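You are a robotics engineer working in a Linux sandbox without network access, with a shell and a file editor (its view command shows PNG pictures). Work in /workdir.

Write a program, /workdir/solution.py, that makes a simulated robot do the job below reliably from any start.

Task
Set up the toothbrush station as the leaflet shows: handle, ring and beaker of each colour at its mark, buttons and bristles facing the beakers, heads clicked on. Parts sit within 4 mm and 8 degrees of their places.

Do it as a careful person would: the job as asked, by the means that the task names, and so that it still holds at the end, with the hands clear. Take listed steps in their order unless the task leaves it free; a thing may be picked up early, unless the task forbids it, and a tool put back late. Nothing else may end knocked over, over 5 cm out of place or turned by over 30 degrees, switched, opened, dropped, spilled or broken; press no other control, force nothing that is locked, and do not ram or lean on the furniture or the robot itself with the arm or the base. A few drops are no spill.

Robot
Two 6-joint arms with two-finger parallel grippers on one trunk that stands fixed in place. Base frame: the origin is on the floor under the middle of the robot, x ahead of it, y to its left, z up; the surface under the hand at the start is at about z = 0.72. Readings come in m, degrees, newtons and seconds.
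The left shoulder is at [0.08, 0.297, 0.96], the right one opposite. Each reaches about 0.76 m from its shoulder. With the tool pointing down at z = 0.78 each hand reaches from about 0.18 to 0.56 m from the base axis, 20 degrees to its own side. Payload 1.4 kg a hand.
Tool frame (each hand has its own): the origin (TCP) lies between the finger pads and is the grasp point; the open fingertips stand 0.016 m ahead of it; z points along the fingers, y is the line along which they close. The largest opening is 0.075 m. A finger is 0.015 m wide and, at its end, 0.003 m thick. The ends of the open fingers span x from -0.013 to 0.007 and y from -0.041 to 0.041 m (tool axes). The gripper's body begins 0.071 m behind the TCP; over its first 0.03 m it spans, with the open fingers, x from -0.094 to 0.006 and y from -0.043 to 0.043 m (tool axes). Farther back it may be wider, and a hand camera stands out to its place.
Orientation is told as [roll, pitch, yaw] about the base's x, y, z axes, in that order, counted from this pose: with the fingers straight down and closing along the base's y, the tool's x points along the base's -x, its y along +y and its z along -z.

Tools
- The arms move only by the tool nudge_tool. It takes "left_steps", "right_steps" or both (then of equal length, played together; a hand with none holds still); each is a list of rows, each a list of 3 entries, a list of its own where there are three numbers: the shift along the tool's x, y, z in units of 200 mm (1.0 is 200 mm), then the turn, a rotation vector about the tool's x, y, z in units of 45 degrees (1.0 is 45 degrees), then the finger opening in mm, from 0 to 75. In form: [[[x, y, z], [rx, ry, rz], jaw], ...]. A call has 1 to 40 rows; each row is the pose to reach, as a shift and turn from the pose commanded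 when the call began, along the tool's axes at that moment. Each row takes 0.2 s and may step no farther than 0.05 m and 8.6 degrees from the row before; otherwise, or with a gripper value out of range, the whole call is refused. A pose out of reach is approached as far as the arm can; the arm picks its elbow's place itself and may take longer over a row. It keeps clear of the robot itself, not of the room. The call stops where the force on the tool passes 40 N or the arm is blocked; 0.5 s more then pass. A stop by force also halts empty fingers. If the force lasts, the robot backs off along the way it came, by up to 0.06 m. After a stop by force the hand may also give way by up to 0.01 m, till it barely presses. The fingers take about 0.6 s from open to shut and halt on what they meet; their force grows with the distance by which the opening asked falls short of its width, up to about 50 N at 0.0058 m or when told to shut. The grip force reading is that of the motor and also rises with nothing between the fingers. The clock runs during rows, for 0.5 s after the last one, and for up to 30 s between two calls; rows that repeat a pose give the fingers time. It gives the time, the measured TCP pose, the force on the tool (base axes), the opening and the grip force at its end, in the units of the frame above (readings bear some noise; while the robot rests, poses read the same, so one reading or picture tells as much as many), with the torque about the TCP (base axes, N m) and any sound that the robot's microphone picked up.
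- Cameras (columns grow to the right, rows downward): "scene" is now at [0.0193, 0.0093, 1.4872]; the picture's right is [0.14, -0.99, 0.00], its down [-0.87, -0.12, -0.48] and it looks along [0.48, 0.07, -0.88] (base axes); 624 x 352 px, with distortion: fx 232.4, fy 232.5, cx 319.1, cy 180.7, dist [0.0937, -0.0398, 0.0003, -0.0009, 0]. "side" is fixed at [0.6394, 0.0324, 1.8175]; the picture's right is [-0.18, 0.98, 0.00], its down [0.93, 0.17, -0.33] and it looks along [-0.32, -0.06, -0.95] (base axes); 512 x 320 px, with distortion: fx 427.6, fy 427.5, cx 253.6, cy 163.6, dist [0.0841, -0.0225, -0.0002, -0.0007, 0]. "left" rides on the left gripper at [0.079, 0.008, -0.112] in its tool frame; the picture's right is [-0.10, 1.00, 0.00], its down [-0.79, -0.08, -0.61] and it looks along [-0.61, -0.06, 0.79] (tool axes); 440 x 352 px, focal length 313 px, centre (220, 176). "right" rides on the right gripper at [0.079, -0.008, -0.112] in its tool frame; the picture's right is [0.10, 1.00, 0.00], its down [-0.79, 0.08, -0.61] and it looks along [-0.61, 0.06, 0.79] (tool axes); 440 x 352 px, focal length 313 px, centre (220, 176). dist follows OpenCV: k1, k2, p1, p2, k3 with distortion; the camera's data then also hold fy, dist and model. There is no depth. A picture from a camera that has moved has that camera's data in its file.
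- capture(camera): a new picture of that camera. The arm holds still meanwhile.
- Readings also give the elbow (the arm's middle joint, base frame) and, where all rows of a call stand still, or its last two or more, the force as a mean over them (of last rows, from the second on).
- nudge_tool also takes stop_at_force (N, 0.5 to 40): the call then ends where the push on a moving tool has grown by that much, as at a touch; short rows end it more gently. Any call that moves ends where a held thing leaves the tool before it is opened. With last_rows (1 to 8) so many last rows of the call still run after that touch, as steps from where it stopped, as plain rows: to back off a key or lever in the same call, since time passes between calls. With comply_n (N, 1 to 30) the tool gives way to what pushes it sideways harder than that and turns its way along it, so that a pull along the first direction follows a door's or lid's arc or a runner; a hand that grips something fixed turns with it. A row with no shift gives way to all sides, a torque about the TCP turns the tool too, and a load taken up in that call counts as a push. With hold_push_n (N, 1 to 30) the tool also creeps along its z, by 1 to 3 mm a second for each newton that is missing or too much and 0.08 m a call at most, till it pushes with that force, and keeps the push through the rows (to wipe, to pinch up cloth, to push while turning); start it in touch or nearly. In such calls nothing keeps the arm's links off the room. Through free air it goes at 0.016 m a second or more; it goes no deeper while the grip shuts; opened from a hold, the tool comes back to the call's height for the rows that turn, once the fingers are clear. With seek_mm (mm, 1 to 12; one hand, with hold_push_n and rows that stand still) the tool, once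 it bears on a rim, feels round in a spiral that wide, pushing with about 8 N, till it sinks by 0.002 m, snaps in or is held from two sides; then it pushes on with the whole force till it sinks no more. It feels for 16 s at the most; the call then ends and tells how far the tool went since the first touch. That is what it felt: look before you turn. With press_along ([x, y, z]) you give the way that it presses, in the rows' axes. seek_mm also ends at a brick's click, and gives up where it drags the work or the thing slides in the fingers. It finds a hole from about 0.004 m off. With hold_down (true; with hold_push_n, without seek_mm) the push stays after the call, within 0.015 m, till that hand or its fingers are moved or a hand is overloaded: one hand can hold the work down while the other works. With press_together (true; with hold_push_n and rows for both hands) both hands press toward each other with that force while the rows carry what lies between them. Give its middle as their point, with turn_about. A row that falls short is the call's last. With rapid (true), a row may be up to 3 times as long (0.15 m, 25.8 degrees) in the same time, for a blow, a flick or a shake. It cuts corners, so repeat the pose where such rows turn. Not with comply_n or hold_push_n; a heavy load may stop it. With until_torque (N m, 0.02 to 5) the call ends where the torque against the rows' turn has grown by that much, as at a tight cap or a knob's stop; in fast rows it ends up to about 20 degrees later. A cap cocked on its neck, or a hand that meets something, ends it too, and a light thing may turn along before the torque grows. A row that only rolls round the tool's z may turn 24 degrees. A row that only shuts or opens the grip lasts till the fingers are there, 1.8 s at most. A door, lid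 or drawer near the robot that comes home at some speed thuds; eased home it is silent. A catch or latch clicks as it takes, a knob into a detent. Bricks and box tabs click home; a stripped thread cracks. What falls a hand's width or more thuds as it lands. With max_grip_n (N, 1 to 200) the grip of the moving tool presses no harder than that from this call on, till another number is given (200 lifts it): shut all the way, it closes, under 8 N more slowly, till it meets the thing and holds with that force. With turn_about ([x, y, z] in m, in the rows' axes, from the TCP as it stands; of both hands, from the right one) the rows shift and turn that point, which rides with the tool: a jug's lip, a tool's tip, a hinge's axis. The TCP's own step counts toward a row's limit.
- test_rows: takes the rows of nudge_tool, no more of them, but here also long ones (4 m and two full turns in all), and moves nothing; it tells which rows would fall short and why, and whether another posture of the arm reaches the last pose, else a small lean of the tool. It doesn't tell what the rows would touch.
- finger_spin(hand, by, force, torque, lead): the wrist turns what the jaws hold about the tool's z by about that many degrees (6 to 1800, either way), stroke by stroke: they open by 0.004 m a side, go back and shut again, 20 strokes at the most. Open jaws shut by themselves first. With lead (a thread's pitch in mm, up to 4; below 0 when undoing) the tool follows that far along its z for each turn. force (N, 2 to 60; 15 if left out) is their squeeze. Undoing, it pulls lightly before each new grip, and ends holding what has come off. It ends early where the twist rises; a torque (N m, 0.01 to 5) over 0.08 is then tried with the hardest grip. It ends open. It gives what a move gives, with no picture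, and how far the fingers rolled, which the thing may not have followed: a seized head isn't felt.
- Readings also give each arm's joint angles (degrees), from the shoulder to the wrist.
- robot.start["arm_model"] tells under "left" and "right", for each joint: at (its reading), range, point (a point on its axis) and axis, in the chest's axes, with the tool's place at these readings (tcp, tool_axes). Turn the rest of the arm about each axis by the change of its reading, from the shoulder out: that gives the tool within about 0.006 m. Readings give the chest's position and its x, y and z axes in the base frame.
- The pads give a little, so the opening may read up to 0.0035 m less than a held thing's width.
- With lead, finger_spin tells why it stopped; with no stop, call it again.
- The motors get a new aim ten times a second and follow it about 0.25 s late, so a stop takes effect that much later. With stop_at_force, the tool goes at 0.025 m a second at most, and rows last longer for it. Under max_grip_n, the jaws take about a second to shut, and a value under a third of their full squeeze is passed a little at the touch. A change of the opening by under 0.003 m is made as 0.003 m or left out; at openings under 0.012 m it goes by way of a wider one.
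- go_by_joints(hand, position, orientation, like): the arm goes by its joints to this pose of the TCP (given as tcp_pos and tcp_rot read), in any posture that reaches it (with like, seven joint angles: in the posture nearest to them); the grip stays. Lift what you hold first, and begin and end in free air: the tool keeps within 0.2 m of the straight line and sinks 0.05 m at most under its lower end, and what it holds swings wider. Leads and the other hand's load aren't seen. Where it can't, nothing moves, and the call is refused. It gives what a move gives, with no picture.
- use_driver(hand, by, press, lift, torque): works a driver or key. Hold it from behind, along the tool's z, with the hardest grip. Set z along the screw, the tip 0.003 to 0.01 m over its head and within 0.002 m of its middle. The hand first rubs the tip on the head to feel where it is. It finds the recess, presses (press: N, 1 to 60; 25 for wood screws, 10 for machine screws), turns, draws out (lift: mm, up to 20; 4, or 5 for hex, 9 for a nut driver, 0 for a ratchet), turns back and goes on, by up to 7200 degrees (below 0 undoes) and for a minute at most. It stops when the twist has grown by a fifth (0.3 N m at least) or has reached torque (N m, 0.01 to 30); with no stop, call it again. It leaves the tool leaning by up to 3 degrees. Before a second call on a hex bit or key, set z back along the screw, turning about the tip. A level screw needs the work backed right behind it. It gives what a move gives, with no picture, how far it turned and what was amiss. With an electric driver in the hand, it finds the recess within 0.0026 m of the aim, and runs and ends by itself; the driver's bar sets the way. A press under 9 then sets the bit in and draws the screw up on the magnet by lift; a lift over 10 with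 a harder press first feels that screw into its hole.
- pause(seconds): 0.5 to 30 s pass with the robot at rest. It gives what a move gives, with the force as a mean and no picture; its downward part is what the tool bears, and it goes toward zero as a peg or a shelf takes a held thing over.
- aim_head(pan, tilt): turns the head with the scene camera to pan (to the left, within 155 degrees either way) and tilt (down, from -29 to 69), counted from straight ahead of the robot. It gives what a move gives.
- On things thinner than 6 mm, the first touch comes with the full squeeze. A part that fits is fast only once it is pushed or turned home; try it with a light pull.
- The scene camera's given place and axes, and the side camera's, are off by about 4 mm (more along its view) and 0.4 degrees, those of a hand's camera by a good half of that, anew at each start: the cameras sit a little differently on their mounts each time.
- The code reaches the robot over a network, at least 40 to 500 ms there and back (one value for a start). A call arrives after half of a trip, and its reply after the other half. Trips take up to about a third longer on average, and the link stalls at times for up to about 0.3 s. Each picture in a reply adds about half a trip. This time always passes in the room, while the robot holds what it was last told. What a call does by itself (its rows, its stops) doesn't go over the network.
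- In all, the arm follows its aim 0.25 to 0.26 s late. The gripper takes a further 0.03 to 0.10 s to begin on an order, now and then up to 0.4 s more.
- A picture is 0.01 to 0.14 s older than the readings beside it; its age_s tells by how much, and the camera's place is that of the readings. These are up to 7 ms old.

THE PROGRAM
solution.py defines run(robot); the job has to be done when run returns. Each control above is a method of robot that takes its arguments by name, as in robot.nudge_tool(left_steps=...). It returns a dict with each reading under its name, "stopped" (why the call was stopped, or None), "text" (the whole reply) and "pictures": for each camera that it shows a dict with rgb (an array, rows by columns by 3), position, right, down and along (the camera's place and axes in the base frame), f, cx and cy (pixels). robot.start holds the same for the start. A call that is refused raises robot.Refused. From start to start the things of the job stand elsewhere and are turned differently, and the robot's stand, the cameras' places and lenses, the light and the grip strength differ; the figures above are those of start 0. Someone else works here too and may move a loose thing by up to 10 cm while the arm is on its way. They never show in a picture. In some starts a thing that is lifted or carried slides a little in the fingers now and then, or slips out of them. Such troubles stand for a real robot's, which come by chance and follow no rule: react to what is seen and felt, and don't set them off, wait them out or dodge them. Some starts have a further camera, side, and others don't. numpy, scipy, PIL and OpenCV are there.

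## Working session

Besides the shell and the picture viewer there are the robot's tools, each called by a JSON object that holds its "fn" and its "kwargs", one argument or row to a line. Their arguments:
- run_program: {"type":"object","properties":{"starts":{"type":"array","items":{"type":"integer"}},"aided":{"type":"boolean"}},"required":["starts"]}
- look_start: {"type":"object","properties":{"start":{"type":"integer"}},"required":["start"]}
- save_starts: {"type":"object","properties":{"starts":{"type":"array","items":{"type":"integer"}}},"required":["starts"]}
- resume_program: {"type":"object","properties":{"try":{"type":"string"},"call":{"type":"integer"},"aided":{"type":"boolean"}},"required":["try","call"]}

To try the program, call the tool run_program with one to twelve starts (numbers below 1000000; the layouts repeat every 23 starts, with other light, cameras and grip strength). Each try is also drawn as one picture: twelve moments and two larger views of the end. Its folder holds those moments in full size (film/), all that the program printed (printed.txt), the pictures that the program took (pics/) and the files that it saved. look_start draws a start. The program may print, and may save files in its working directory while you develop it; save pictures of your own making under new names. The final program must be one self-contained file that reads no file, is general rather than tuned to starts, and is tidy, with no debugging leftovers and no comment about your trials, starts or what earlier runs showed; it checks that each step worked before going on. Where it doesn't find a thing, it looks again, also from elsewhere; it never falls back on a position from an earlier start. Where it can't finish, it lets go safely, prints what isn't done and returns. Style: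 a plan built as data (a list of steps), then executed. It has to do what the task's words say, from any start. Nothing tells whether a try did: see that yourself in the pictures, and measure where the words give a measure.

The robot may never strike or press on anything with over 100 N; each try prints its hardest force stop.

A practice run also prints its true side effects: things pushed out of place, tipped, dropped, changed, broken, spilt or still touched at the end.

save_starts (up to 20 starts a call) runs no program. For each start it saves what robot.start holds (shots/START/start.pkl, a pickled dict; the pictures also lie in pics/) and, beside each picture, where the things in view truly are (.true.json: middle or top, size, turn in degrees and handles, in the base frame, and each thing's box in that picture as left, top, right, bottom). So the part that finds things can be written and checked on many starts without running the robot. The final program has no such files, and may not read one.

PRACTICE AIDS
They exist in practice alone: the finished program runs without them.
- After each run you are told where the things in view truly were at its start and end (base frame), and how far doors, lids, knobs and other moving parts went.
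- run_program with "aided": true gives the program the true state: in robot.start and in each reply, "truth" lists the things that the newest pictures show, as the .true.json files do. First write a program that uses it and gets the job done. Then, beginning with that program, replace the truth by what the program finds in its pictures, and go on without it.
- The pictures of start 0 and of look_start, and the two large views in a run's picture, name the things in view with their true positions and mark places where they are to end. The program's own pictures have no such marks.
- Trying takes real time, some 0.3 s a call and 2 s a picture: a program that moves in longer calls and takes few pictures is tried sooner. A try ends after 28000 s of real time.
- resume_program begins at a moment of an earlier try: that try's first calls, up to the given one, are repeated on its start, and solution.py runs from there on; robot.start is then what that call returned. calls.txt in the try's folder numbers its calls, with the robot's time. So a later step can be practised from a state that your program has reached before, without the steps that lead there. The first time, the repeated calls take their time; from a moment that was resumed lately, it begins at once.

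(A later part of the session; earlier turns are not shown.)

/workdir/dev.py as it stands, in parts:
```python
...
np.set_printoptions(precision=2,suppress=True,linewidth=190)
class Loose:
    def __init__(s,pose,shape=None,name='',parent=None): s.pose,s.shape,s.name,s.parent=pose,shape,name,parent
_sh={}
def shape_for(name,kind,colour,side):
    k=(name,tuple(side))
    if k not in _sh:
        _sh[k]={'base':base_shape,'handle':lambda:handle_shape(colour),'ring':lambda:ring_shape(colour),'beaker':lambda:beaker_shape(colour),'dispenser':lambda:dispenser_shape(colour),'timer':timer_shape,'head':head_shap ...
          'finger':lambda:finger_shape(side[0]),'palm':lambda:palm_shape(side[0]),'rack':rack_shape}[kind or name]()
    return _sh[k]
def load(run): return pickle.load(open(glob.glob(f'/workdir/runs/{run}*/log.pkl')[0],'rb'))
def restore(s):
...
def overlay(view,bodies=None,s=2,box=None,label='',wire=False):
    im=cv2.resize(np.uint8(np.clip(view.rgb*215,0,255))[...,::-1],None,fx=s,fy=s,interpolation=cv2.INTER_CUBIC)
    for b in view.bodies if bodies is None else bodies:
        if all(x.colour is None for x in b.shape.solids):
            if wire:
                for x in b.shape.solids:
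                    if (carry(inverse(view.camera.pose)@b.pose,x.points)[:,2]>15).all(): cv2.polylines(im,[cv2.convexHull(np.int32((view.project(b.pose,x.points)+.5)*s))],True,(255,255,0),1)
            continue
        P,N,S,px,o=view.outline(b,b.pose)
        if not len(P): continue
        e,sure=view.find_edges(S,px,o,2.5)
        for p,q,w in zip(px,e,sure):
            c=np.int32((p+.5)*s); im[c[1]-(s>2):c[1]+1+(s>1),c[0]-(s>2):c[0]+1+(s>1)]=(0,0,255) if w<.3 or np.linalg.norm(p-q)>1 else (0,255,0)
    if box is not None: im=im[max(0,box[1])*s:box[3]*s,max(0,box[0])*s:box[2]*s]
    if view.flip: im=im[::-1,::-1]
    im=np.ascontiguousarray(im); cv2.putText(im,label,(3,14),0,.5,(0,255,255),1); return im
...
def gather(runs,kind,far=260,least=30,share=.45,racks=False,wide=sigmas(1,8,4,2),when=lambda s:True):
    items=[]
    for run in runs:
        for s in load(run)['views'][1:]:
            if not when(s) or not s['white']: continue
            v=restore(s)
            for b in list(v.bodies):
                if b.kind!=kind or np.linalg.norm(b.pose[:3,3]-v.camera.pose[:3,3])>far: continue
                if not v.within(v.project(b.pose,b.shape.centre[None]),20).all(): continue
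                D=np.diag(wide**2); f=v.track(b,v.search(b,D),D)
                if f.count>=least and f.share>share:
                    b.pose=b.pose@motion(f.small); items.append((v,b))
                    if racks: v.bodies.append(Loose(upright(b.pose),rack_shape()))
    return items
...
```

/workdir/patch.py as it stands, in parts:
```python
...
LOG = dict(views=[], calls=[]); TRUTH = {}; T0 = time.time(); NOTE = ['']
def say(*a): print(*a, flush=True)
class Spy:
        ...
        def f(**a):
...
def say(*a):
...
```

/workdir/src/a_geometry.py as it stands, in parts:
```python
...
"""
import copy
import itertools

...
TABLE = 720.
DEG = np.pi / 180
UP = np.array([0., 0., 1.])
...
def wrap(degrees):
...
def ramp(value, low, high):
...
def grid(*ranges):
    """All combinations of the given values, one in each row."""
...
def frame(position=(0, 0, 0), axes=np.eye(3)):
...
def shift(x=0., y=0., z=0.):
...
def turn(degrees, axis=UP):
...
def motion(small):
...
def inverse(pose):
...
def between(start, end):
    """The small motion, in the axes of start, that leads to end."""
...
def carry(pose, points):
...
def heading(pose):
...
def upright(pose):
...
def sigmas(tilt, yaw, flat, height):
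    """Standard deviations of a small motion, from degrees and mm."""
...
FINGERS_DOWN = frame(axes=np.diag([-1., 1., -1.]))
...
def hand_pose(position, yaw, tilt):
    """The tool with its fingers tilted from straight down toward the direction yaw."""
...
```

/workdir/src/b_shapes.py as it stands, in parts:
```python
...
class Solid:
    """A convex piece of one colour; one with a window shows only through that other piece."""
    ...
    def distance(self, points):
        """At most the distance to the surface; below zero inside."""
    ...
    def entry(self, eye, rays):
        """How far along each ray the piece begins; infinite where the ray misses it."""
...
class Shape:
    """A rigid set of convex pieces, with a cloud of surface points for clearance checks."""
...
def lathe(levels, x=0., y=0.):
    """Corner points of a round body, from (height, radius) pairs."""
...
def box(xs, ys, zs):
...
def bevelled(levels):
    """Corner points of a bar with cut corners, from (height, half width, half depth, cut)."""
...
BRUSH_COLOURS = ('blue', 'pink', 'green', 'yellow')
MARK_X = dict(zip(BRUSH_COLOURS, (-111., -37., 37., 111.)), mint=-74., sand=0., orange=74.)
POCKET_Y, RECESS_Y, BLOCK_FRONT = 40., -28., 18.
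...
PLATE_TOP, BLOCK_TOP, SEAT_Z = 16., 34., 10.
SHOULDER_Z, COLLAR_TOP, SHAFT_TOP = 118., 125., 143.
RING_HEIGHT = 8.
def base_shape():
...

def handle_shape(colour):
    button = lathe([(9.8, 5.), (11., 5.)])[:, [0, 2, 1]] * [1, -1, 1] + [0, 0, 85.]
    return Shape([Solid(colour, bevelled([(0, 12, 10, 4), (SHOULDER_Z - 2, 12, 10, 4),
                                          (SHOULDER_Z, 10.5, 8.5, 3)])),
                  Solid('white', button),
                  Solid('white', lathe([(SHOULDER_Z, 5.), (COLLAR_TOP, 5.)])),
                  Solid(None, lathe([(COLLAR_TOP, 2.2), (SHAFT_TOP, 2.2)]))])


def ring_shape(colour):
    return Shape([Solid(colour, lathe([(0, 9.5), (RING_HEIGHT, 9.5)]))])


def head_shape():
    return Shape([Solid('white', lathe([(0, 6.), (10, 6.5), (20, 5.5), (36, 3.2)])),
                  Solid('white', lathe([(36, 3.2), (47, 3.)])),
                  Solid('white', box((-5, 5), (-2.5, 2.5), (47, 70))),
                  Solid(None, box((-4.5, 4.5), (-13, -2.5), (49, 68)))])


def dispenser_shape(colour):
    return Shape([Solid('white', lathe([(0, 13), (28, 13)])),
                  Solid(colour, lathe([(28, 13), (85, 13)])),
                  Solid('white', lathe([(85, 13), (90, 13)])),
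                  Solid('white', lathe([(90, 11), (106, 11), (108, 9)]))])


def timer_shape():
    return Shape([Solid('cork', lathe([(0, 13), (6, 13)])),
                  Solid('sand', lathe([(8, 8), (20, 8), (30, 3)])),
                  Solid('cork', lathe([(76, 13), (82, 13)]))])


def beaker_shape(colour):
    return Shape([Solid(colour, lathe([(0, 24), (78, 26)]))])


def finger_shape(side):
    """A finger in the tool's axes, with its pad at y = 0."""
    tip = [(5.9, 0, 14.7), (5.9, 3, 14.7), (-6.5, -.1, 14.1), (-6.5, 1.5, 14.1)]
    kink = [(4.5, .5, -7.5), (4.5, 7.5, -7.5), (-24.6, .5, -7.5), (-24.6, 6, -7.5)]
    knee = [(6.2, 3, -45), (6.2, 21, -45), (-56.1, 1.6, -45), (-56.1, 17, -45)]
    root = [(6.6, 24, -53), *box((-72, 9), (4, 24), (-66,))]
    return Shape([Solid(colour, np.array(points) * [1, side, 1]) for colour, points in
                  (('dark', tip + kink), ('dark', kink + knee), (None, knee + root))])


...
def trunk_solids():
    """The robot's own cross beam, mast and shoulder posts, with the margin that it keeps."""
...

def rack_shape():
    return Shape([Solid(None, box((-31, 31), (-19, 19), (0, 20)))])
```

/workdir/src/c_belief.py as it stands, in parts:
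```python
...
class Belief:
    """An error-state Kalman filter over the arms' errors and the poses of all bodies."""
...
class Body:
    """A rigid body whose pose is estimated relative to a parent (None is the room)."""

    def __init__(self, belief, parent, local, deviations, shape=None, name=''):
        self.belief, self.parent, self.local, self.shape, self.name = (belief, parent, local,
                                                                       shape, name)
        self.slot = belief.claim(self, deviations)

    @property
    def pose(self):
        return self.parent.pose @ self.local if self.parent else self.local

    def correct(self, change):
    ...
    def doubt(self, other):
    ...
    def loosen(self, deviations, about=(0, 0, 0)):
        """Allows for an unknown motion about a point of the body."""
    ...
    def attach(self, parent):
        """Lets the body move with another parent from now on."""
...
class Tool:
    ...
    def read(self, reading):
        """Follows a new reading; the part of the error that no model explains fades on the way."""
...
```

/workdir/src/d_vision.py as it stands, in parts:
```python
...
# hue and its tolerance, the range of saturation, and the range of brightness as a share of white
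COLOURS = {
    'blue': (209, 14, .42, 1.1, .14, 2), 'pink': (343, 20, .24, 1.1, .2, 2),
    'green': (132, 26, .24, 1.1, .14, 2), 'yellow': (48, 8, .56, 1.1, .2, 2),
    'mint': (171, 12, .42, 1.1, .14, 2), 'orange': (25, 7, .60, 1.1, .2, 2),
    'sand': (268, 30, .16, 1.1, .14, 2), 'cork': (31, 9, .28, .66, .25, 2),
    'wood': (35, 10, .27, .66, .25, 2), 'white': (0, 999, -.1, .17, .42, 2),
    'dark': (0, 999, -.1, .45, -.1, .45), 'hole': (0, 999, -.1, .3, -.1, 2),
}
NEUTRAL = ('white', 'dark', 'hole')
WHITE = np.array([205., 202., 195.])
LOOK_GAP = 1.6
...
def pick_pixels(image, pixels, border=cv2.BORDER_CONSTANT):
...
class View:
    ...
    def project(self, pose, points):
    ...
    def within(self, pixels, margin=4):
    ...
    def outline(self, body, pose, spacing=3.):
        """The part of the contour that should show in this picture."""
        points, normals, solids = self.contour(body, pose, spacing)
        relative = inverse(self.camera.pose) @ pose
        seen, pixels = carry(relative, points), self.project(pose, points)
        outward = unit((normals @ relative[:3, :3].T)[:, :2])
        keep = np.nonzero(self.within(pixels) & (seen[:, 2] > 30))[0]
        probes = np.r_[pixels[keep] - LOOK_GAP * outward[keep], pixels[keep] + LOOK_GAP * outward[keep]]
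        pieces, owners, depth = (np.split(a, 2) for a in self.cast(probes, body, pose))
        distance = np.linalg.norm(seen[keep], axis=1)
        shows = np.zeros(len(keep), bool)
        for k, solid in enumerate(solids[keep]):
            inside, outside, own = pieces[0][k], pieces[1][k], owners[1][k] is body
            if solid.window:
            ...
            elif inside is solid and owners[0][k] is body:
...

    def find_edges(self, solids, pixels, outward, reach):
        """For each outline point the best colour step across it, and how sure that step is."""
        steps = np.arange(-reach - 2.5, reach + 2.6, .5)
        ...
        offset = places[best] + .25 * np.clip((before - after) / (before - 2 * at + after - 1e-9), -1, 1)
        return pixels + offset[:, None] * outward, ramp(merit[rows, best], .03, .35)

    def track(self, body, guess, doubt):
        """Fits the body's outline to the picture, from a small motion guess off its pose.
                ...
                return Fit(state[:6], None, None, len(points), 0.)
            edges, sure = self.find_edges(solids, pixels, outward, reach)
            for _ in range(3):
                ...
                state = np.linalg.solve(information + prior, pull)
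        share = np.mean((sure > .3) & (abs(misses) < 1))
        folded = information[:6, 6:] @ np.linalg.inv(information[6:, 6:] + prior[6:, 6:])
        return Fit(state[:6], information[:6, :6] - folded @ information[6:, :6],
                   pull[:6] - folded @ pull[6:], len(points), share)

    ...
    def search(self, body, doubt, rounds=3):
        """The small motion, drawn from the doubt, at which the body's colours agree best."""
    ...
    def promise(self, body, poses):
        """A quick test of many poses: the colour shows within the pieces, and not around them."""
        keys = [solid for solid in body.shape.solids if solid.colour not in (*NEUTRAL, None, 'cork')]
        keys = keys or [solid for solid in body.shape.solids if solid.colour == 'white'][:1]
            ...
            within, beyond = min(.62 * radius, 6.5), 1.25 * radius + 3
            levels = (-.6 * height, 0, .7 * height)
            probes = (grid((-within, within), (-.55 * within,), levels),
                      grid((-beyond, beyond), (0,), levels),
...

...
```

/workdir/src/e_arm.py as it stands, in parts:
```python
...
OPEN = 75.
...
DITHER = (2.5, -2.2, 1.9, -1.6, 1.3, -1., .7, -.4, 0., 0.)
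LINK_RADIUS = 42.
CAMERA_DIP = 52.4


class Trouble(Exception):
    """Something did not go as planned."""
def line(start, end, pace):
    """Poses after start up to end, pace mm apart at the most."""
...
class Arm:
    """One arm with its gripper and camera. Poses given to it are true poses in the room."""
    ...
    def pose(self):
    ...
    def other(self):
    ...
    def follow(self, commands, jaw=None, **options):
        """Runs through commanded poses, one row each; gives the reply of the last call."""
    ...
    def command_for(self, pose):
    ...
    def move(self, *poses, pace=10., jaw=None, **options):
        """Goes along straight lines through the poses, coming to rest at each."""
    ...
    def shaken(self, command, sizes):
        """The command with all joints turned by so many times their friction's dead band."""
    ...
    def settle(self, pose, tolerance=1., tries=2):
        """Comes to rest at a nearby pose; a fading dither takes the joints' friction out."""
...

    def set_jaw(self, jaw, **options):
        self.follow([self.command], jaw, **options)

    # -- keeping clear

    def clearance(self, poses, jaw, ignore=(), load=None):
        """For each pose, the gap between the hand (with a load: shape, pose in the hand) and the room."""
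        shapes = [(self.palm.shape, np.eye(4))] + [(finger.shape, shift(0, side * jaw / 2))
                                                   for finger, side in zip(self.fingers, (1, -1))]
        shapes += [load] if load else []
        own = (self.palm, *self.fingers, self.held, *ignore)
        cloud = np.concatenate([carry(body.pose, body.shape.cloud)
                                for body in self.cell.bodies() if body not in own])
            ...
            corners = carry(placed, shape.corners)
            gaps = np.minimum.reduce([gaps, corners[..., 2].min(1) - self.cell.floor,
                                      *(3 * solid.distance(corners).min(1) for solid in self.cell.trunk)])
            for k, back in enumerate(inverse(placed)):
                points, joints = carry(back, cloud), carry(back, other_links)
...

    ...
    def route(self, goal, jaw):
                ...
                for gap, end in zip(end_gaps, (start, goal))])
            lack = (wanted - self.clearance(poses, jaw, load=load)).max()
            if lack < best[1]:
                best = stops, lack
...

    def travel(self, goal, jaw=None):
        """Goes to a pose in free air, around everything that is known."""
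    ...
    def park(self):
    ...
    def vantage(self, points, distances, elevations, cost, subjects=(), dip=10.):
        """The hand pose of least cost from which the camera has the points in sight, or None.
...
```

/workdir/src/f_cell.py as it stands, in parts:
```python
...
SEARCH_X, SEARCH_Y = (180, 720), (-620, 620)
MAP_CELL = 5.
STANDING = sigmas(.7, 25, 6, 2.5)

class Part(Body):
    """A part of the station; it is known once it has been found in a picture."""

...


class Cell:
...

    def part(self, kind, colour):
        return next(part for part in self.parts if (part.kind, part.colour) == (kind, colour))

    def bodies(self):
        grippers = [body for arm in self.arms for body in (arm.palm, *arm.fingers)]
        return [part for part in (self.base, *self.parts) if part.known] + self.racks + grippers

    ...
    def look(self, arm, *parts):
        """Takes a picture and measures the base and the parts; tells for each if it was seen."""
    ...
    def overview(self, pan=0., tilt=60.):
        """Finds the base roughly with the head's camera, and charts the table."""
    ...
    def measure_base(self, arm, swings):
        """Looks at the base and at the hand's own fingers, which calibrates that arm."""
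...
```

View /workdir/v/a.png

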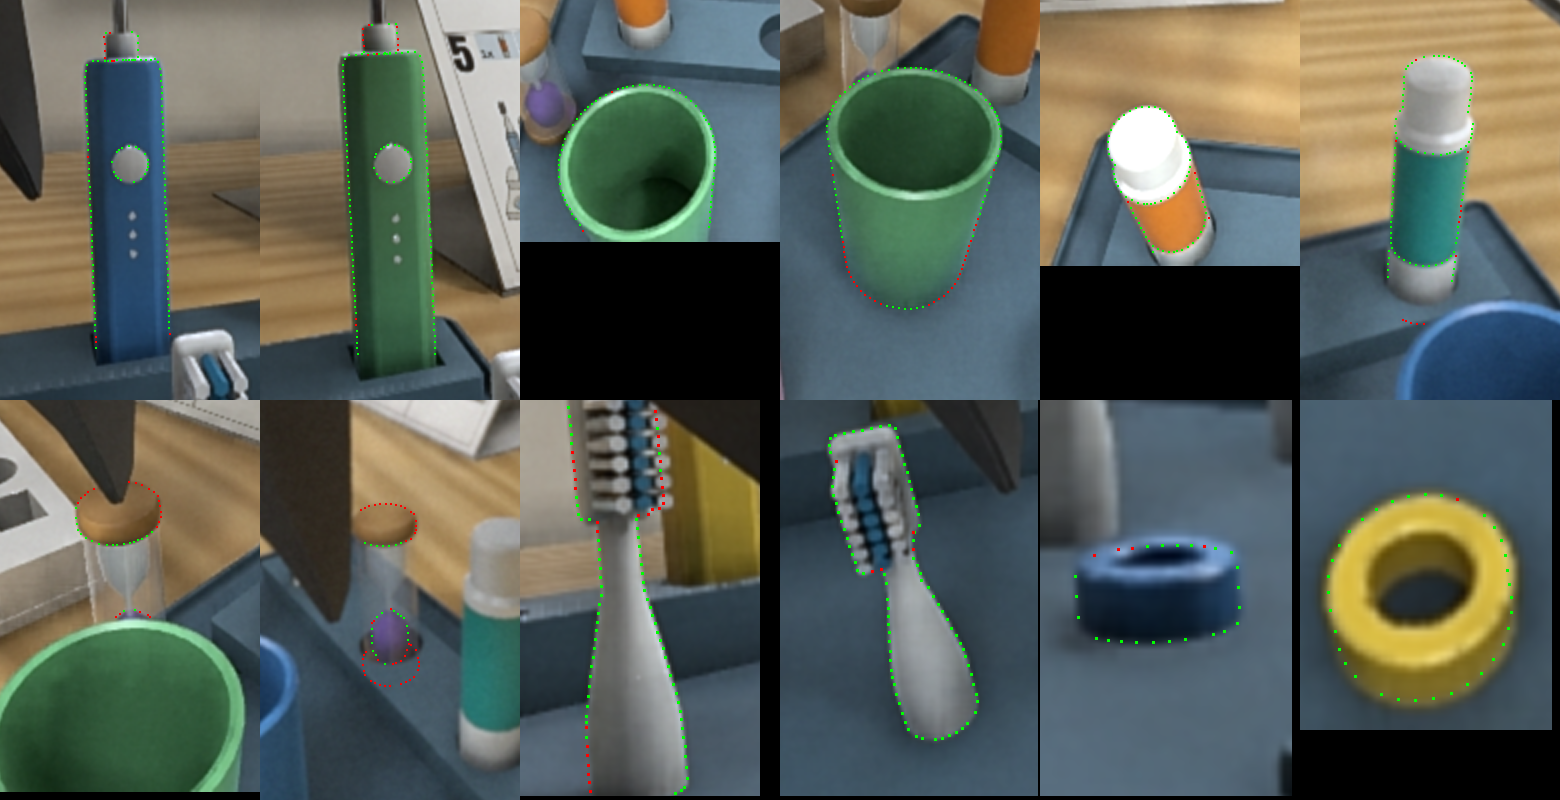

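```bash
cd /workdir; python3 - <<'E'
s=open('src/b_shapes.py').read()
i=s.index("def handle_shape"); j=s.index("def finger_shape")
s=s[:i]+'''def handle_shape(colour):
    button = lathe([(9.8, 5.5), (11., 5.5)])[:, [0, 2, 1]] * [1, -1, 1] + [0, 0, 86.]
    return Shape([Solid(colour, bevelled([(0, 11.7, 10, 4.8), (SHOULDER_Z - 3, 11.5, 9.8, 4.8),
                                          (SHOULDER_Z, 10.6, 9, 4.4)])),
                  Solid('white', button),
                  Solid('white', lathe([(SHOULDER_Z, 5.2), (COLLAR_TOP, 5.2)])),
                  Solid(None, lathe([(COLLAR_TOP, 2.2), (SHAFT_TOP, 2.2)]))])


def ring_shape(colour):
    return Shape([Solid(colour, lathe([(0, 8.9), (.6, 9.5), (7.4, 9.5), (RING_HEIGHT, 8.9)]))])


def head_shape():
    return Shape([Solid('white', lathe([(0, 7.25), (6, 7.4), (14, 7.1), (24, 5.4), (36, 3.15)])),
                  Solid('white', lathe([(36, 3.15), (48.6, 2.9)])),
                  Solid('white', box((-5.2, 5.2), (-2, 2), (48.6, 70))),
                  Solid('white', box((-4.5, 4.5), (-11.8, -2), (49.7, 68)))])


def dispenser_shape(colour):
    return Shape([Solid('white', lathe([(0, 13), (32, 13)])),
                  Solid(colour, lathe([(32, 12.7), (83.5, 12.7)])),
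                  Solid('white', lathe([(83.5, 13), (87.8, 13), (89.8, 10.9)])),
                  Solid('white', lathe([(89.8, 10.9), (106, 10.9), (108, 8.9)]))])


def timer_shape():
    return Shape([Solid('cork', lathe([(0, 13), (5.7, 13)])),
                  Solid('sand', lathe([(7.7, 6.8), (14, 8.45), (26, 7.9), (33.5, 2)])),
                  Solid('cork', lathe([(76.3, 13), (81, 13), (82, 12)]))])


def beaker_shape(colour):
    return Shape([Solid(colour, lathe([(0, 22.6), (1, 23.6), (77, 27.3), (78, 26.3)]))])


'''+s[j:]
s=s.replace("118., 125., 143.","118., 126.5, 143.")
open('src/b_shapes.py','w').write(s)
E
cat > t11.py <<'E'
from dev import *
from collections import defaultdict
C=defaultdict(list)
for run in sys.argv[1:]:
  for s in load(run)['views'][1:]:
    if not s['white']: continue
    v=restore(s); hsv=cv2.cvtColor(v.rgb,cv2.COLOR_RGB2HSV)
    for b in v.bodies:
        if b.name in('palm','rack') or not v.within(v.project(b.pose,b.shape.centre[None]),0).all() and b.kind!='base': continue
        D=np.diag(sigmas(1,4,2,2)**2); f=v.track(b,np.zeros(6),D)
        if f.count<20 or f.share<.4: continue
        P=b.pose@motion(f.small); p,N,S,px,o=v.outline(b,P)
        x=pick_pixels(v.rgb,px-2.2*o); h=cv2.cvtColor(x[None],cv2.COLOR_RGB2HSV)[0]
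        for sol,q in zip(S,h): C[sol.colour,b.kind or b.name].append(q)
for k in sorted(C):
    a=np.array(C[k]); h0=COLOURS[k[0]][0]; a[:,0]=h0+wrap(a[:,0]-h0)
    if k[0]!='hole': print(k,len(a),'H',np.percentile(a[:,0],[5,25,50,75,95]).round(),'S',np.percentile(a[:,1],[5,25,50,75,95]),'V',np.percentile(a[:,2],[5,25,50,95]))
E
python3 t11.py 014_start0 014_start1
```

```text
('blue', 'base') 565 H [211. 211. 212. 213. 215.] S [0.16 0.44 0.52 0.54 0.56] V [0.6  0.76 0.82 0.97]
('blue', 'beaker') 1341 H [207. 208. 210. 211. 213.] S [0.42 0.5  0.53 0.56 0.6 ] V [0.35 0.51 0.73 1.1 ]
('blue', 'handle') 1850 H [202. 208. 210. 211. 213.] S [0.3  0.46 0.55 0.58 0.64] V [0.28 0.38 0.49 0.74]
('blue', 'ring') 390 H [210. 211. 212. 212. 214.] S [0.45 0.56 0.59 0.64 0.69] V [0.19 0.41 0.66 0.97]
('cork', 'timer') 614 H [-21.  31.  33.  35. 205.] S [0.13 0.39 0.49 0.54 0.59] V [0.33 0.44 0.54 0.85]
('dark', 'finger') 14792 H [-102.   31.   35.   39.   66.] S [0.03 0.09 0.16 0.24 0.34] V [0.16 0.2  0.23 0.31]
('green', 'base') 666 H [132. 135. 136. 137. 138.] S [0.2  0.32 0.34 0.35 0.37] V [0.6  0.72 0.77 0.89]
('green', 'beaker') 1861 H [122. 134. 142. 157. 175.] S [0.27 0.32 0.35 0.37 0.45] V [0.23 0.41 0.54 0.96]
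('green', 'handle') 2018 H [116. 127. 134. 146. 203.] S [0.26 0.33 0.35 0.38 0.44] V [0.23 0.32 0.42 0.71]
('green', 'ring') 299 H [106. 135. 140. 142. 147.] S [0.31 0.34 0.36 0.41 0.46] V [0.23 0.39 0.65 0.89]
('mint', 'dispenser') 554 H [160. 170. 174. 178. 181.] S [0.31 0.48 0.56 0.61 0.65] V [0.35 0.41 0.5  0.75]
('orange', 'dispenser') 854 H [25. 27. 28. 28. 29.] S [0.49 0.72 0.75 0.78 0.8 ] V [0.48 0.61 0.7  0.95]
('pink', 'base') 559 H [336. 337. 338. 340. 341.] S [0.21 0.3  0.32 0.34 0.36] V [0.76 0.86 0.91 1.04]
('pink', 'beaker') 324 H [278. 327. 337. 339. 347.] S [0.15 0.2  0.28 0.32 0.34] V [0.36 0.58 1.06 1.32]
('pink', 'handle') 1537 H [203. 336. 343. 348. 360.] S [0.21 0.33 0.36 0.37 0.4 ] V [0.28 0.44 0.59 0.88]
('pink', 'ring') 165 H [326. 332. 334. 335. 338.] S [0.27 0.3  0.31 0.34 0.39] V [0.17 0.27 0.73 1.04]
('sand', 'timer') 300 H [249. 255. 258. 264. 288.] S [0.14 0.24 0.31 0.36 0.4 ] V [0.32 0.41 0.53 0.75]
('white', 'base') 3923 H [-147.   20.   32.   36.   61.] S [0.   0.01 0.03 0.18 0.26] V [0.49 0.63 0.87 1.12]
('white', 'dispenser') 2046 H [-171. -157.   26.   54.  159.] S [0.01 0.02 0.04 0.1  0.31] V [0.37 0.6  0.78 1.3 ]
('white', 'handle') 1581 H [-158. -140.   34.   77.  153.] S [0.01 0.02 0.04 0.1  0.68] V [0.45 0.64 0.76 0.99]
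('white', 'head') 4233 H [-170. -158. -152. -137.  160.] S [0.01 0.03 0.05 0.07 0.16] V [0.37 0.51 0.66 1.03]
('yellow', 'base') 716 H [46. 47. 47. 48. 49.] S [0.46 0.57 0.6  0.63 0.66] V [0.78 0.88 0.96 1.19]
('yellow', 'beaker') 272 H [43. 46. 47. 48. 50.] S [0.39 0.6  0.66 0.77 0.88] V [0.5  0.69 0.89 1.36]
('yellow', 'handle') 1210 H [42. 46. 47. 48. 49.] S [0.31 0.62 0.66 0.69 0.72] V [0.35 0.52 0.62 0.89]
('yellow', 'ring') 322 H [47. 47. 48. 49. 51.] S [0.54 0.58 0.63 0.65 0.7 ] V [0.23 0.48 0.85 1.08]
```

```bash
cd /workdir; python3 - <<'E'
p='src/d_vision.py'; s=open(p).read()
i=s.index("COLOURS = {"); j=s.index("WHITE = ")
s=s[:i]+'''COLOURS = {
    'blue': (210, 14, .42, 1.1, .12, 2), 'pink': (340, 22, .19, 1.1, .14, 2),
    'green': (137, 28, .21, 1.1, .12, 2), 'yellow': (49, 7, .45, 1.1, .16, 2),
    'mint': (173, 13, .40, 1.1, .14, 2), 'orange': (26, 7, .62, 1.1, .2, 2),
    'sand': (264, 28, .16, 1.1, .14, 2), 'cork': (32, 9, .28, .68, .22, 2),
    'wood': (35, 10, .27, .66, .25, 2), 'white': (0, 999, -.1, .17, .36, 2),
    'dark': (0, 999, -.1, .45, -.1, .45), 'hole': (0, 999, -.1, .3, -.1, 2),
}
NEUTRAL = ('white', 'dark', 'hole', 'cork')
'''+s[j:]
s=s.replace("(*NEUTRAL, None, 'cork')","(*NEUTRAL, None)")
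s=s.replace("keep = np.nonzero(self.within(pixels) & (seen[:, 2] > 30))[0]","keep = np.nonzero(self.within(pixels) & (seen[:, 2] > 30) & (points[:, 2] > body.sunk))[0]")
s=s.replace("            levels = (-.6 * height, 0, .7 * height)\n","            levels = np.linspace(max(-.6 * height, body.sunk + 3 - solid.centre[2]), .7 * height, 3)\n")
s=s.replace('''        return pixels + offset[:, None] * outward, ramp(merit[rows, best], .03, .35)
''','''        sure = ramp(merit[rows, best], .03, .35)
        blends = (alike.min(1) > .5) & ~tinted[:, 0] & ~holes & (sure < .3)
        return pixels + offset[:, None] * outward, sure, blends
''').replace('''"""For each outline point the best colour step across it, and how sure that step is."""''','''"""Per outline point: the best colour step, how sure it is, and if the background blends in."""''')
s=s.replace("edges, sure = self.find_edges","edges, sure, blends = self.find_edges")
s=s.replace("        share = np.mean((sure > .3) & (abs(misses) < 1))\n","        count = len(points) - .8 * blends.sum()\n        share = np.sum((sure > .3) & (abs(misses) < 1)) / count\n").replace("pull[:6] - folded @ pull[6:], len(points), share)","pull[:6] - folded @ pull[6:], int(count), share)")
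open(p,'w').write(s)
s=open('src/c_belief.py').read().replace('''(None is the room)."""
''','''(None is the room)."""

    sunk = -1.
''');open('src/c_belief.py','w').write(s)
s=open('src/b_shapes.py').read(); s=s[:s.index("def rack_shape")]; open('src/b_shapes.py','w').write(s)
s=open('dev.py').read().replace("e,sure=v","e,sure,_=v").replace(",'rack':rack_shape","").replace("class Loose:\n","class Loose:\n    sunk=-1\n").replace("if racks: v.bodies.append(Loose(upright(b.pose),rack_shape()))","if racks: b.sunk=22")
open('dev.py','w').write(s)
s=open('src/e_arm.py').read()
s=s.replace('''            gaps = np.minimum.reduce([gaps, corners[..., 2].min(1) - self.cell.floor,
                                      *(3 * solid.distance(corners).min(1) for solid in self.cell.trunk)])
''','''            floor = RACK_TOP if shape is self.palm.shape else -np.inf
            gaps = np.minimum.reduce([gaps, corners[..., 2].min(1) - floor,
                                      *(3 * solid.distance(corners).min(1) for solid in self.cell.trunk)])
''').replace("LINK_RADIUS = 42.\n","LINK_RADIUS = 42.\nRACK_TOP = TABLE + 25\n")
s=s.replace("            lack = (wanted - self.clearance(poses, jaw, load=load)).max()\n","            lack = (wanted - self.clearance(poses, jaw, load=load)).max()\n")
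open('src/e_arm.py','w').write(s)
s=open('src/f_cell.py').read()
i=s.index("class Part(Body)"); j=s.index("    def part(self")
s=s[:i]+'''Kind = collections.namedtuple('Kind', 'shape hand racked pad heights tilts opening squeeze depth')
Kind.__doc__ = """How a kind of part is handled.

pad is the point between the pads (tool x and z) that takes the part's axis at one of the heights,
with one of the tilts; opening is added to its width; depth is how far it sinks into its seat.
"""
KINDS = {
    'handle': Kind(handle_shape, 0, True, (-4, 4), (72, 78, 66), (34, 40, 46, 52), 20, 45, 24),
    'ring': Kind(ring_shape, 0, False, (3, 14.4), (2.4,), (20, 28, 36, 44, 12), 18, 25, 25),
    'head': Kind(head_shape, 0, False, (-2, 7), (13,), (36, 44, 52, 28, 60), 20, 45, 17),
    'dispenser': Kind(dispenser_shape, 1, True, (-3, 7), (97,), (56, 62, 68, 74), 18, 40, 24),
    'timer': Kind(timer_shape, 1, True, (-3, 7), (72,), (56, 62, 68, 74, 80), 18, 30, 24),
    'beaker': Kind(beaker_shape, 1, False, (-5, 2), (58, 50), (40, 48, 32, 56, 24), 22, 25, 6),
}


class Part(Body):
    """A part of the station; it is known once it has been found in a picture."""

    def __init__(self, belief, kind, colour, shape):
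        super().__init__(belief, None, np.eye(4), STANDING, shape, f'{colour} {kind}'.strip())
        self.kind, self.colour = kind, colour
        self.known, self.placed = False, False
        self.has_front = kind in ('base', 'handle', 'head')

    @property
    def sunk(self):
        """Up to this height a rack may hide the part."""
        return 22 if self.parent is None and self.kind in KINDS and KINDS[self.kind].racked else -1


class Cell:
    """The robot and what it knows of the table."""

    def __init__(self, robot):
        self.robot, self.belief = robot, Belief()
        self.arms = [Arm(self, 'left'), Arm(self, 'right')]
        self.base = Part(self.belief, 'base', '', base_shape())
        colours = dict(dispenser=('mint', 'orange'), timer=('sand',))
        self.parts = [Part(self.belief, name, colour, kind.shape(colour))
                      for name, kind in KINDS.items() for colour in colours.get(name, BRUSH_COLOURS)]
        self.trunk, self.earlier = trunk_solids(), []
        self.map_axes = [np.arange(*span, MAP_CELL) for span in (SEARCH_X, SEARCH_Y)]
        self.bare = np.zeros([len(axis) for axis in self.map_axes], bool)

'''+s[j:]
s=s.replace(" + self.racks + grippers"," + grippers")
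open('src/f_cell.py','w').write(s)
s=open('src/b_shapes.py').read().replace("def head_shape():","def head_shape(_):").replace("def timer_shape():","def timer_shape(_):"); open('src/b_shapes.py','w').write(s)
s=open('dev.py').read().replace("'timer':timer_shape,'head':head_shape","'timer':lambda:timer_shape(0),'head':lambda:head_shape(0)"); open('dev.py','w').write(s)
s=open('src/a_geometry.py').read().replace("import copy\n","import collections\nimport copy\n"); open('src/a_geometry.py','w').write(s)
E
cat > src/g_work.py <<'E'
# ---------------------------------------------------------------------------- picking and placing

APPROACH = 45.
PEAK_OFFSETS = [(0, 0)] + [(r * np.cos(a), r * np.sin(a)) for r, count in ((.8, 5), (1.6, 9))
                           for a in np.arange(count) * 2 * 2 * np.pi / count]


def holder_of(cell, part):
    """The body that takes a part, and the part's place on it."""
    if part.kind in ('ring', 'head'):
        return cell.part('handle', part.colour), shift(z=SHOULDER_Z if part.kind == 'ring' else COLLAR_TOP)
    return cell.base, shift(MARK_X[part.colour], RECESS_Y if part.kind == 'beaker' else POCKET_Y, SEAT_Z)


def seat_of(cell, part):
    holder, local = holder_of(cell, part)
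    return holder.pose @ local


def width_of(part, height):
    """The part's width across the fingers at a height."""
    solid = next(solid for solid in part.shape.solids[::-1]
                 if solid.low[2] <= height and solid.low[1] < 0 < solid.high[1])
    return 2 * solid.high[0] if height > solid.high[2] else 2 * (
        100 - solid.entry(np.array([100., 0, height]), np.array([[-1., 0, 0]]))[0])


def backed_off(poses, distance):
    """Tool poses drawn back along the fingers."""
    return poses @ shift(z=-distance)


class Grasp:
    """A hand's pose on a part, and the turn about its axis with which the part is set in."""

    def __init__(self, part, height, tilt, yaw, twist=0.):
        kind = KINDS[part.kind]
        self.local = hand_pose((0, 0, height), yaw, tilt) @ shift(-kind.pad[0], 0, -kind.pad[1])
        self.height, self.tilt, self.yaw, self.twist = height, tilt, yaw, twist
        self.width = width_of(part, height)
        self.opening = min(self.width + kind.opening, OPEN)


def best_of(arm, paths, jaw, ignore, bonus):
    """Of paths (rows of tool poses), the index and the merit of the roomiest one within reach."""
    slack = arm.slack(paths).min(1)
    hope = np.minimum(slack / 2, 12) + bonus
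    best = None, -np.inf
    for k in np.argsort(-hope):
        if slack[k] > 3 and hope[k] > best[1]:
            gap = arm.clearance(paths[k], jaw, ignore).min()
            merit = hope[k] - 3 * max(0, 6 - gap) - .5 * max(0, 14 - gap)
            if gap > 0 and merit > best[1]:
                best = k, merit
    return best


def plan_grasp(cell, arm, part):
    """The grasp that leaves the most room both where the part stands and at its seat."""
    kind, seat, start = KINDS[part.kind], seat_of(cell, part), upright(part.pose)
    holder = holder_of(cell, part)[0]
    yaws = {'handle': np.array([90.]), 'head': np.arange(50., 131, 10)}.get(part.kind, np.arange(0., 360, 10))
    best = None, -np.inf
    for rank, (height, tilt) in enumerate(itertools.product(kind.heights, kind.tilts)):
        if 12 - rank * .7 < best[1]:
            break
        grasps = [Grasp(part, height, tilt, yaw) for yaw in yaws]
        tools = np.array([grasp.local for grasp in grasps])
        taking = start @ np.stack([tools, backed_off(tools, APPROACH), shift(z=30) @ tools], 1)
        setting = seat @ np.stack([tools, backed_off(tools, 25), shift(z=kind.depth + 8) @ tools], 1)
        in_hand = carry(inverse(tools[0]), part.shape.cloud)
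        if min(solid.distance(in_hand).min() for solid in arm.palm.shape.solids) < 4:
            continue
        ignore = (part, holder, cell.part('ring', part.colour)) if holder is not cell.base else (part,)
        groups = [[k] for k in range(len(yaws))] if part.has_front else [list(range(len(yaws)))]
        for group in groups:
            square = -abs(wrap(yaws[group] - 90)) / 40
            take, first = best_of(arm, taking[group], grasps[0].opening, (part,), 0 * square)
            put, second = best_of(arm, setting[group], grasps[0].width + 6, ignore, square)
            if take is not None and put is not None and min(first, second) - rank * .7 > best[1]:
                grasp = grasps[group[take]]
                grasp.twist = yaws[group[put]] - grasp.yaw
                best = grasp, min(first, second) - rank * .7
    if best[0] is None:
        raise Trouble(f'there is no clear grasp of the {part.name}')
    return best[0]


def neighbours(cell, part, reach=110):
    return [other for other in cell.parts if other.known and other is not part
            and np.linalg.norm(other.pose[:2, 3] - part.pose[:2, 3]) < reach]


def pick(cell, arm, part):
    """Takes a part from where it stands, and gives the grasp."""
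    kind, grasp = KINDS[part.kind], plan_grasp(cell, arm, part)
    stance = upright(part.pose)

    def goal():
        pose = part.pose if part.kind != 'ring' else upright(part.pose)
        return (pose if part.has_front else pose @ turn(heading(stance) - heading(pose))) @ grasp.local

    arm.travel(backed_off(goal(), APPROACH), grasp.opening)
    if not cell.look(arm, part)[part]:
        part.known = False
        raise Trouble(f'the {part.name} is no longer where it was')
    arm.move(backed_off(goal(), 22), pace=8)
    arm.settle(goal(), tries=1)
    if cell.look(arm, part)[part] is False:
        arm.move(backed_off(arm.pose, APPROACH))
        part.known = False
        raise Trouble(f'the {part.name} is no longer where it was')
    if np.linalg.norm(between(arm.pose, goal())[3:]) > 1.2:
        arm.settle(goal(), tries=1)
    arm.set_jaw(0, max_grip_n=kind.squeeze)
    if abs(arm.width - grasp.width) > 5:
        arm.set_jaw(grasp.opening)
        arm.move(backed_off(arm.pose, APPROACH))
        raise Trouble(f'the fingers missed the {part.name}')
    part.attach(arm.tool)
    arm.held = part
    part.loosen(sigmas(1.5, 3, 1.2, .6), (0, 0, grasp.height))
    arm.move(shift(z=kind.depth + 12 if kind.racked else 30) @ arm.pose, pace=6)
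    return grasp


def watch(cell, carrier, goal, point, subjects):
    """Sets the other hand's camera where it sees a point from the side, with the carrier at goal."""
    observer = carrier.other
    facing = heading(goal @ FINGERS_DOWN)
    points = point + grid((-8, 8), (-8, 8), (2, 14))
    with carrier.imagined(goal):
        pose = observer.vantage(points, (150, 180, 210, 250, 300), (15, 25, 35, 45),
                                lambda bearing, far, elevation: abs(abs(wrap(bearing - facing)) - 80) / 25
                                + far / 60 + abs(elevation - 28) / 25, subjects)
    if pose is None:
        raise Trouble('the other hand finds no place to watch from')
    observer.travel(pose, OPEN)


def place(cell, arm, part, grasp):
    """Sets a held part into its seat."""
    kind, holder = KINDS[part.kind], holder_of(cell, part)[0]
    facing = heading(seat_of(cell, part) @ turn(grasp.twist) @ grasp.local @ FINGERS_DOWN)

    def goal(height, offset=(0, 0)):
        pose = seat_of(cell, part) @ shift(*offset, height)
        if not part.has_front:
            pose = pose @ turn(facing - heading(pose @ inverse(part.local) @ FINGERS_DOWN))
        return pose @ inverse(part.local)

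    def rise():
        return (inverse(seat_of(cell, part)) @ part.pose)[:3, 3]

    hover = goal(kind.depth + 8)
    watch(cell, arm, hover, carry(seat_of(cell, part), np.array([[0, 0, kind.depth]]))[0], (part, holder))
    front = frame(-50 * turn(facing)[:3, 0] + 6 * UP) @ hover
    arm.travel(front)
    cell.look(arm, part, holder)
    arm.move(goal(kind.depth + 10), pace=8)
    arm.settle(goal(kind.depth + 6), tries=1)
    cell.look(arm.other, part, holder)
    cell.look(arm, part, holder)
    say('   hover', rise(), 'doubt', np.sqrt(np.diag(part.doubt(holder))) / sigmas(1, 1, 1, 1))
    arm.settle(goal(kind.depth + 3), tries=1)
    cell.look(arm.other, part, holder)
    say('   hover', rise(), 'rot', between(seat_of(cell, part), part.pose)[:3] / DEG)
    for offset in PEAK_OFFSETS:
        arm.settle(goal(kind.depth + 2.5, offset), tries=1)
        before = rise()
        commands = [arm.command_for(goal(kind.depth + 2.5 - k, offset)) for k in range(1, 11)]
        arm.follow([arm.shaken(command, [(-1) ** k])[0] for k, command in enumerate(commands)] + commands[-1:])
        say('   peck', np.array(offset), before, '->', rise(), arm.force)
        if rise()[2] < kind.depth - 4:
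            break
    else:
        raise Trouble(f'the {part.name} does not go in')
    commands = [arm.command_for(goal(height, offset)) for height in np.arange(kind.depth - 9, -9, -2)]
    arm.follow([arm.shaken(command, [(-1) ** k])[0] for k, command in enumerate(commands)] + commands[-1:])
    say('   seated', rise(), arm.force)
    hook(cell, arm, part, goal, rise)
    arm.follow(line(arm.command, arm.command_for(arm.pose), 4))
    arm.set_jaw(arm.width + 8)
    arm.held, part.placed = None, True
    part.attach(holder)
    part.loosen(sigmas(1, 2, .6, 1.5))
    arm.move(backed_off(arm.pose, APPROACH), pace=6)
    cell.look(arm.other, part, holder)
    say('   left', rise(), 'rot', between(seat_of(cell, part), part.pose)[:3] / DEG)


E
python3 - <<'E'
s=open('/workdir/src/e_arm.py').read()
s=s.replace('''    # -- keeping clear
''','''    # -- keeping clear

    @contextlib.contextmanager
    def imagined(self, pose):
        """Lets the other arm plan as if this hand were at pose."""
        self.tool.pose, before = pose, self.tool.pose
        yield
        self.tool.pose = before
''')
s=s.replace('''    def set_jaw(self, jaw, **options):
        self.follow([self.command], jaw, **options)
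''','''    def set_jaw(self, jaw, **options):
        self.follow([self.command], jaw, **options)
''')
s=s.replace("            floor = RACK_TOP if shape is self.palm.shape else -np.inf\n","            floor = RACK_TOP if shape is self.palm.shape else floor_height\n").replace("def clearance(self, poses, jaw, ignore=(), load=None):","def clearance(self, poses, jaw, ignore=(), load=None, floor_height=RACK_TOP):")
open('/workdir/src/e_arm.py','w').write(s)
s=open('/workdir/src/g_work.py').read().replace("arm.clearance(paths[k], jaw, ignore).min()","arm.clearance(paths[k], jaw, ignore, floor_height=-np.inf).min()"); open('/workdir/src/g_work.py','w').write(s)
s=open('/workdir/src/a_geometry.py').read().replace("import copy\n","import contextlib\nimport copy\n"); open('/workdir/src/a_geometry.py','w').write(s)
E
cat > exp3.py <<'E'


def hook(cell, arm, part, goal, rise):
    if part.colour in ('blue', 'yellow') and part.kind == 'handle':
        cell.look(arm.other, part)
        home = arm.command_for(arm.pose)
        for d in ((0, 0, -10), (0, 0, -22), (0, 0, -35), (0, 0, -15), (8, 0, -20), (-8, 0, -20), (0, 8, -20), (0, -8, -20), (0, 0, -5)):
            c = shift(*d) @ home
            arm.follow(line(arm.command, c, 5) + [c] * 2); LOG.setdefault('press', []).append((arm.side, c, arm.tool.reading.copy(), LOG['calls'][-1][3]))
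        say('   pressed', rise())

def run(robot):
    cell = Cell(robot)
    cell.overview()
    for arm in cell.arms:
        cell.measure_base(arm, (0, 45)); arm.park()
    y0 = cell.base.pose[1, 3]; x0 = cell.base.pose[0, 3]
    for arm, kinds in zip(cell.arms, (('handle', 'ring', 'head'), ('dispenser', 'timer', 'beaker'))):
        parts = [p for p in cell.parts if p.kind in kinds]
        spots = [(x, y0 + arm.side * y) for x, y in ((500, 310), (350, 310), (600, 310), (400, 420), (400, 220))]
        say(cell.search(arm, parts, spots), [p.name for p in parts if not p.known])
        arm.park()
    for part in cell.parts[:4]:
        arm = cell.arms[KINDS[part.kind].hand]; NOTE[0] = part.name; say('==', part.name)
        grasp = pick(cell, arm, part); say('   grasp', grasp.height, grasp.tilt, grasp.yaw, grasp.twist, 'width', arm.width, grasp.width)
        place(cell, arm, part, grasp)
    for arm in cell.arms: arm.park()
E
cat > mk.sh <<'E'
cd /workdir; cat src/[a-z]_*.py $1 patch.py > solution.py; python3 -c "import solution"; python3 -m pyflakes solution.py 2>/dev/null | head
E
sh mk.sh exp3.py
```

```text
(no output)
```

{"fn": "run_program", "kwargs": {
  "starts": [0],
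  "aided": true
}}

```text
start 0: the program ran to its end; ended at 74 s after 40 calls; force stops 0; side effects: none; picture: runs/015_start0/film.png
truly, at the start (base frame, m): toothbrush station base middle [0.414, 0.006, 0.737], turned -100.0 degrees; blue brush handle middle [0.47, 0.284, 0.796], turned -90.0 degrees; blue marker ring middle [0.336, 0.312, 0.729], turned 57.0 degrees; pink brush handle middle [0.47, 0.408, 0.796], turned -90.0 degrees; pink marker ring middle [0.29, 0.222, 0.729], turned -90.0 degrees; green brush handle middle [0.47, 0.222, 0.796], turned -90.0 degrees; green marker ring middle [0.309, 0.471, 0.724], turned -50.0 degrees; yellow brush handle middle [0.47, 0.346, 0.796], turned -90.0 degrees; yellow marker ring middle [0.325, 0.268, 0.729], turned 18.0 degrees; blue rinsing beaker middle [0.385, -0.37, 0.764], turned -90.0 degrees; pink rinsing beaker middle [0.29, -0.26, 0.764], turned -90.0 degrees; green rinsing beaker middle [0.385, -0.26, 0.764], turned -90.0 degrees; yellow rinsing beaker middle [0.29, -0.37, 0.764], turned -90.0 degrees; mint toothpaste dispenser middle [0.478, -0.39, 0.779], turned -90.0 degrees; sand timer middle [0.429, -0.201, 0.766], turned -154.0 degrees; orange toothpaste dispenser middle [0.478, -0.24, 0.779], turned -90.0 degrees
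truly, at the end (base frame, m): toothbrush station base middle [0.414, 0.006, 0.737], turned -100.0 degrees; blue brush handle middle [0.47, 0.284, 0.796], turned -90.0 degrees; blue marker ring middle [0.336, 0.312, 0.729], turned 57.0 degrees; pink brush handle middle [0.47, 0.408, 0.796], turned -90.0 degrees; pink marker ring middle [0.29, 0.222, 0.729], turned -90.0 degrees; green brush handle middle [0.47, 0.222, 0.796], turned -90.0 degrees; green marker ring middle [0.309, 0.471, 0.724], turned -50.0 degrees; yellow brush handle middle [0.47, 0.346, 0.796], turned -90.0 degrees; yellow marker ring middle [0.325, 0.268, 0.729], turned 18.0 degrees; blue rinsing beaker middle [0.385, -0.37, 0.764], turned -90.0 degrees; pink rinsing beaker middle [0.29, -0.26, 0.764], turned -90.0 degrees; green rinsing beaker middle [0.385, -0.26, 0.764], turned -90.0 degrees; yellow rinsing beaker middle [0.29, -0.37, 0.764], turned -90.0 degrees; mint toothpaste dispenser middle [0.478, -0.39, 0.779], turned -90.0 degrees; sand timer middle [0.429, -0.201, 0.766], turned -154.0 degrees; orange toothpaste dispenser middle [0.478, -0.24, 0.779], turned -90.0 degrees
Traceback (most recent call last):
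  File "solution.py", line 1509, in run
    try: _run(robot)
         ~~~~^^^^^^^
  File "solution.py", line 1447, in run
    grasp = pick(cell, arm, part); say('   grasp', grasp.height, grasp.tilt, grasp.yaw, grasp.twist, 'width', arm.width, grasp.width)
  File "solution.py", line 1343, in pick
    raise Trouble(f'the {part.name} is no longer where it was')
<run_path>.Trouble: the blue handle is no longer where it was

real 69s cpu 10s
```

```bash
cd /workdir; sed 's/  */ /g' runs/015_start0/say.txt | grep -v "File\|~~" | cut -c1-230; rm -f v/a.png; python3 dev.py 015 2 2 -1 5
```

```text
overview True [419. 10.6 720. ] -100 err [5. 4.6 0. ]
 #6 v1 L: base MISS n787 0.49 x2/n780 0.48 x3 d20.0
 + finger MISS n22 0.44 x12 d7.0; finger n31 0.81 x0 d1.1
 #8 v2 L: base MISS n815 0.42 x2/n775 0.47 x2 d19.7
 + finger n32 1.00 x0 d0.4; finger n31 1.00 x0 d0.1
 #11 v3 R: base n779 0.88 x1 d6.5
 + finger n31 1.00 x0 d0.9; finger n32 1.00 x0 d0.8
 #13 v4 R: base n842 0.91 x0 d0.4
 + finger n31 1.00 x0 d0.0; finger n32 0.97 x0 d0.1
 #16 v5 L: base n135 0.58 x1/n134 0.57 x1 d19.2
 found blue handle [474.6 291.5 725.5] -92 err [4.6 7.5 0.5]
 found pink handle [472.4 414.9 727.6] -90 err [2.4 6.9 2.6]
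 found green handle [472.9 231.1 726.1] -89 err [2.9 9.1 1.1]
 #18 v6 L: base n234 0.77 x2/n230 0.37 x8 d11.2; blue handle n63 0.11 x1/n63 0.86 x1 d6.4; green handle n65 0.02 x0/n66 0.82 x2 d7.1
 found blue ring [342.6 315.8 723.8] -93 err [ 6.6 3.8 -1.2]
 found pink ring [295.1 225.9 723.7] -88 err [ 5.1 3.9 -1.3]
 found blue head [382.2 349.4 724.4] -91 
 found pink head [381.5 287.2 724.4] -92 
 found green head [382.9 411.6 724.4] -89 
 #20 v7 L: base n21 0.85 x15/n21 0.85 x1 d8.5; blue handle n96 0.08 x2/n96 0.92 x8 d17.2; pink handle n92 0.74 x28/n95 0.78 x2 d7.5; green handle n94 0.07 x3/n101 0.84 x9 d17.2
 found yellow handle [480.6 363.1 723.4] -93 err [10.6 17.1 -1.6]
 #22 v8 L: blue handle n64 0.91 x32/n68 0.79 x5 d12.7; pink handle n69 0.90 x16/n70 0.96 x1 d4.2; green handle n51 0.84 x2/n50 0.92 x1 d1.5; yellow handle n30 1.00 x1 d0.6; blue ring n18 0.00 x0/n25 1.00 x5 d13.5; blue head n39 0.
 #24 v9 L: base n408 0.88 x7 d3.2; pink handle n17 0.00 x0/n37 0.86 x5 d13.5; green handle n69 0.09 x0/n67 0.97 x8 d16.2; yellow handle n52 0.00 x0/n33 0.94 x9 d15.6; blue ring n23 0.00 x0/n23 1.00 x5 d13.1; pink ring n24 0.92 x2 
 found yellow ring [337.8 272. 723.6] -85 err [12.8 4. -1.4]
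False ['green ring', 'yellow head']
 #27 v10 R: base n159 0.94 x1 d5.5
 found mint dispenser [ 481.3 -389.8 724.3] -87 err [ 3.3 0.2 -0.7]
 found orange dispenser [ 483.1 -238.4 724.7] -84 err [ 5.1 1.6 -0.3]
 found sand timer [ 433. -198.9 725.2] -93 err [4. 2.1 0.2]
 found blue beaker [ 386. -367. 727.7] -91 err [1. 3. 2.7]
 found green beaker [ 387.8 -257.7 727.3] -98 err [2.8 2.3 2.3]
 #29 v11 R: base n272 0.88 x0 d1.1; mint dispenser n17 0.88 x0 d0.9; orange dispenser n50 0.90 x0 d0.3; sand timer n27 0.96 x0 d0.6; blue beaker n58 0.78 x1/n58 0.74 x0 d0.8; green beaker n72 0.81 x1/n73 0.75 x0 d1.4
 found pink beaker [ 292.6 -255.9 726.5] -95 err [2.6 4.1 1.5]
 #31 v12 R: mint dispenser n36 0.94 x0 d0.4; orange dispenser n65 0.89 x0 d0.3
 #33 v13 R: mint dispenser n63 0.94 x2 d1.8; orange dispenser n73 0.96 x1 d0.8; sand timer n18 0.94 x0 d0.1; blue beaker n81 0.99 x0 d0.4; pink beaker n18 1.00 x0 d0.4; green beaker n93 0.87 x0 d0.2
 found yellow beaker [ 291.8 -365.1 724. ] -82 err [ 1.8 4.9 -1. ]
True []
== blue handle
 #36 v14 L: blue handle n171 0.75 x13/n165 0.82 x3 d5.1
 #39 v15 L: blue handle MISS n202 0.35 x0/n164 0.21 x7 d13.4
Traceback (most recent call last):
<run_path>.Trouble: the blue handle is no longer where it was

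real 69s cpu 10s
```

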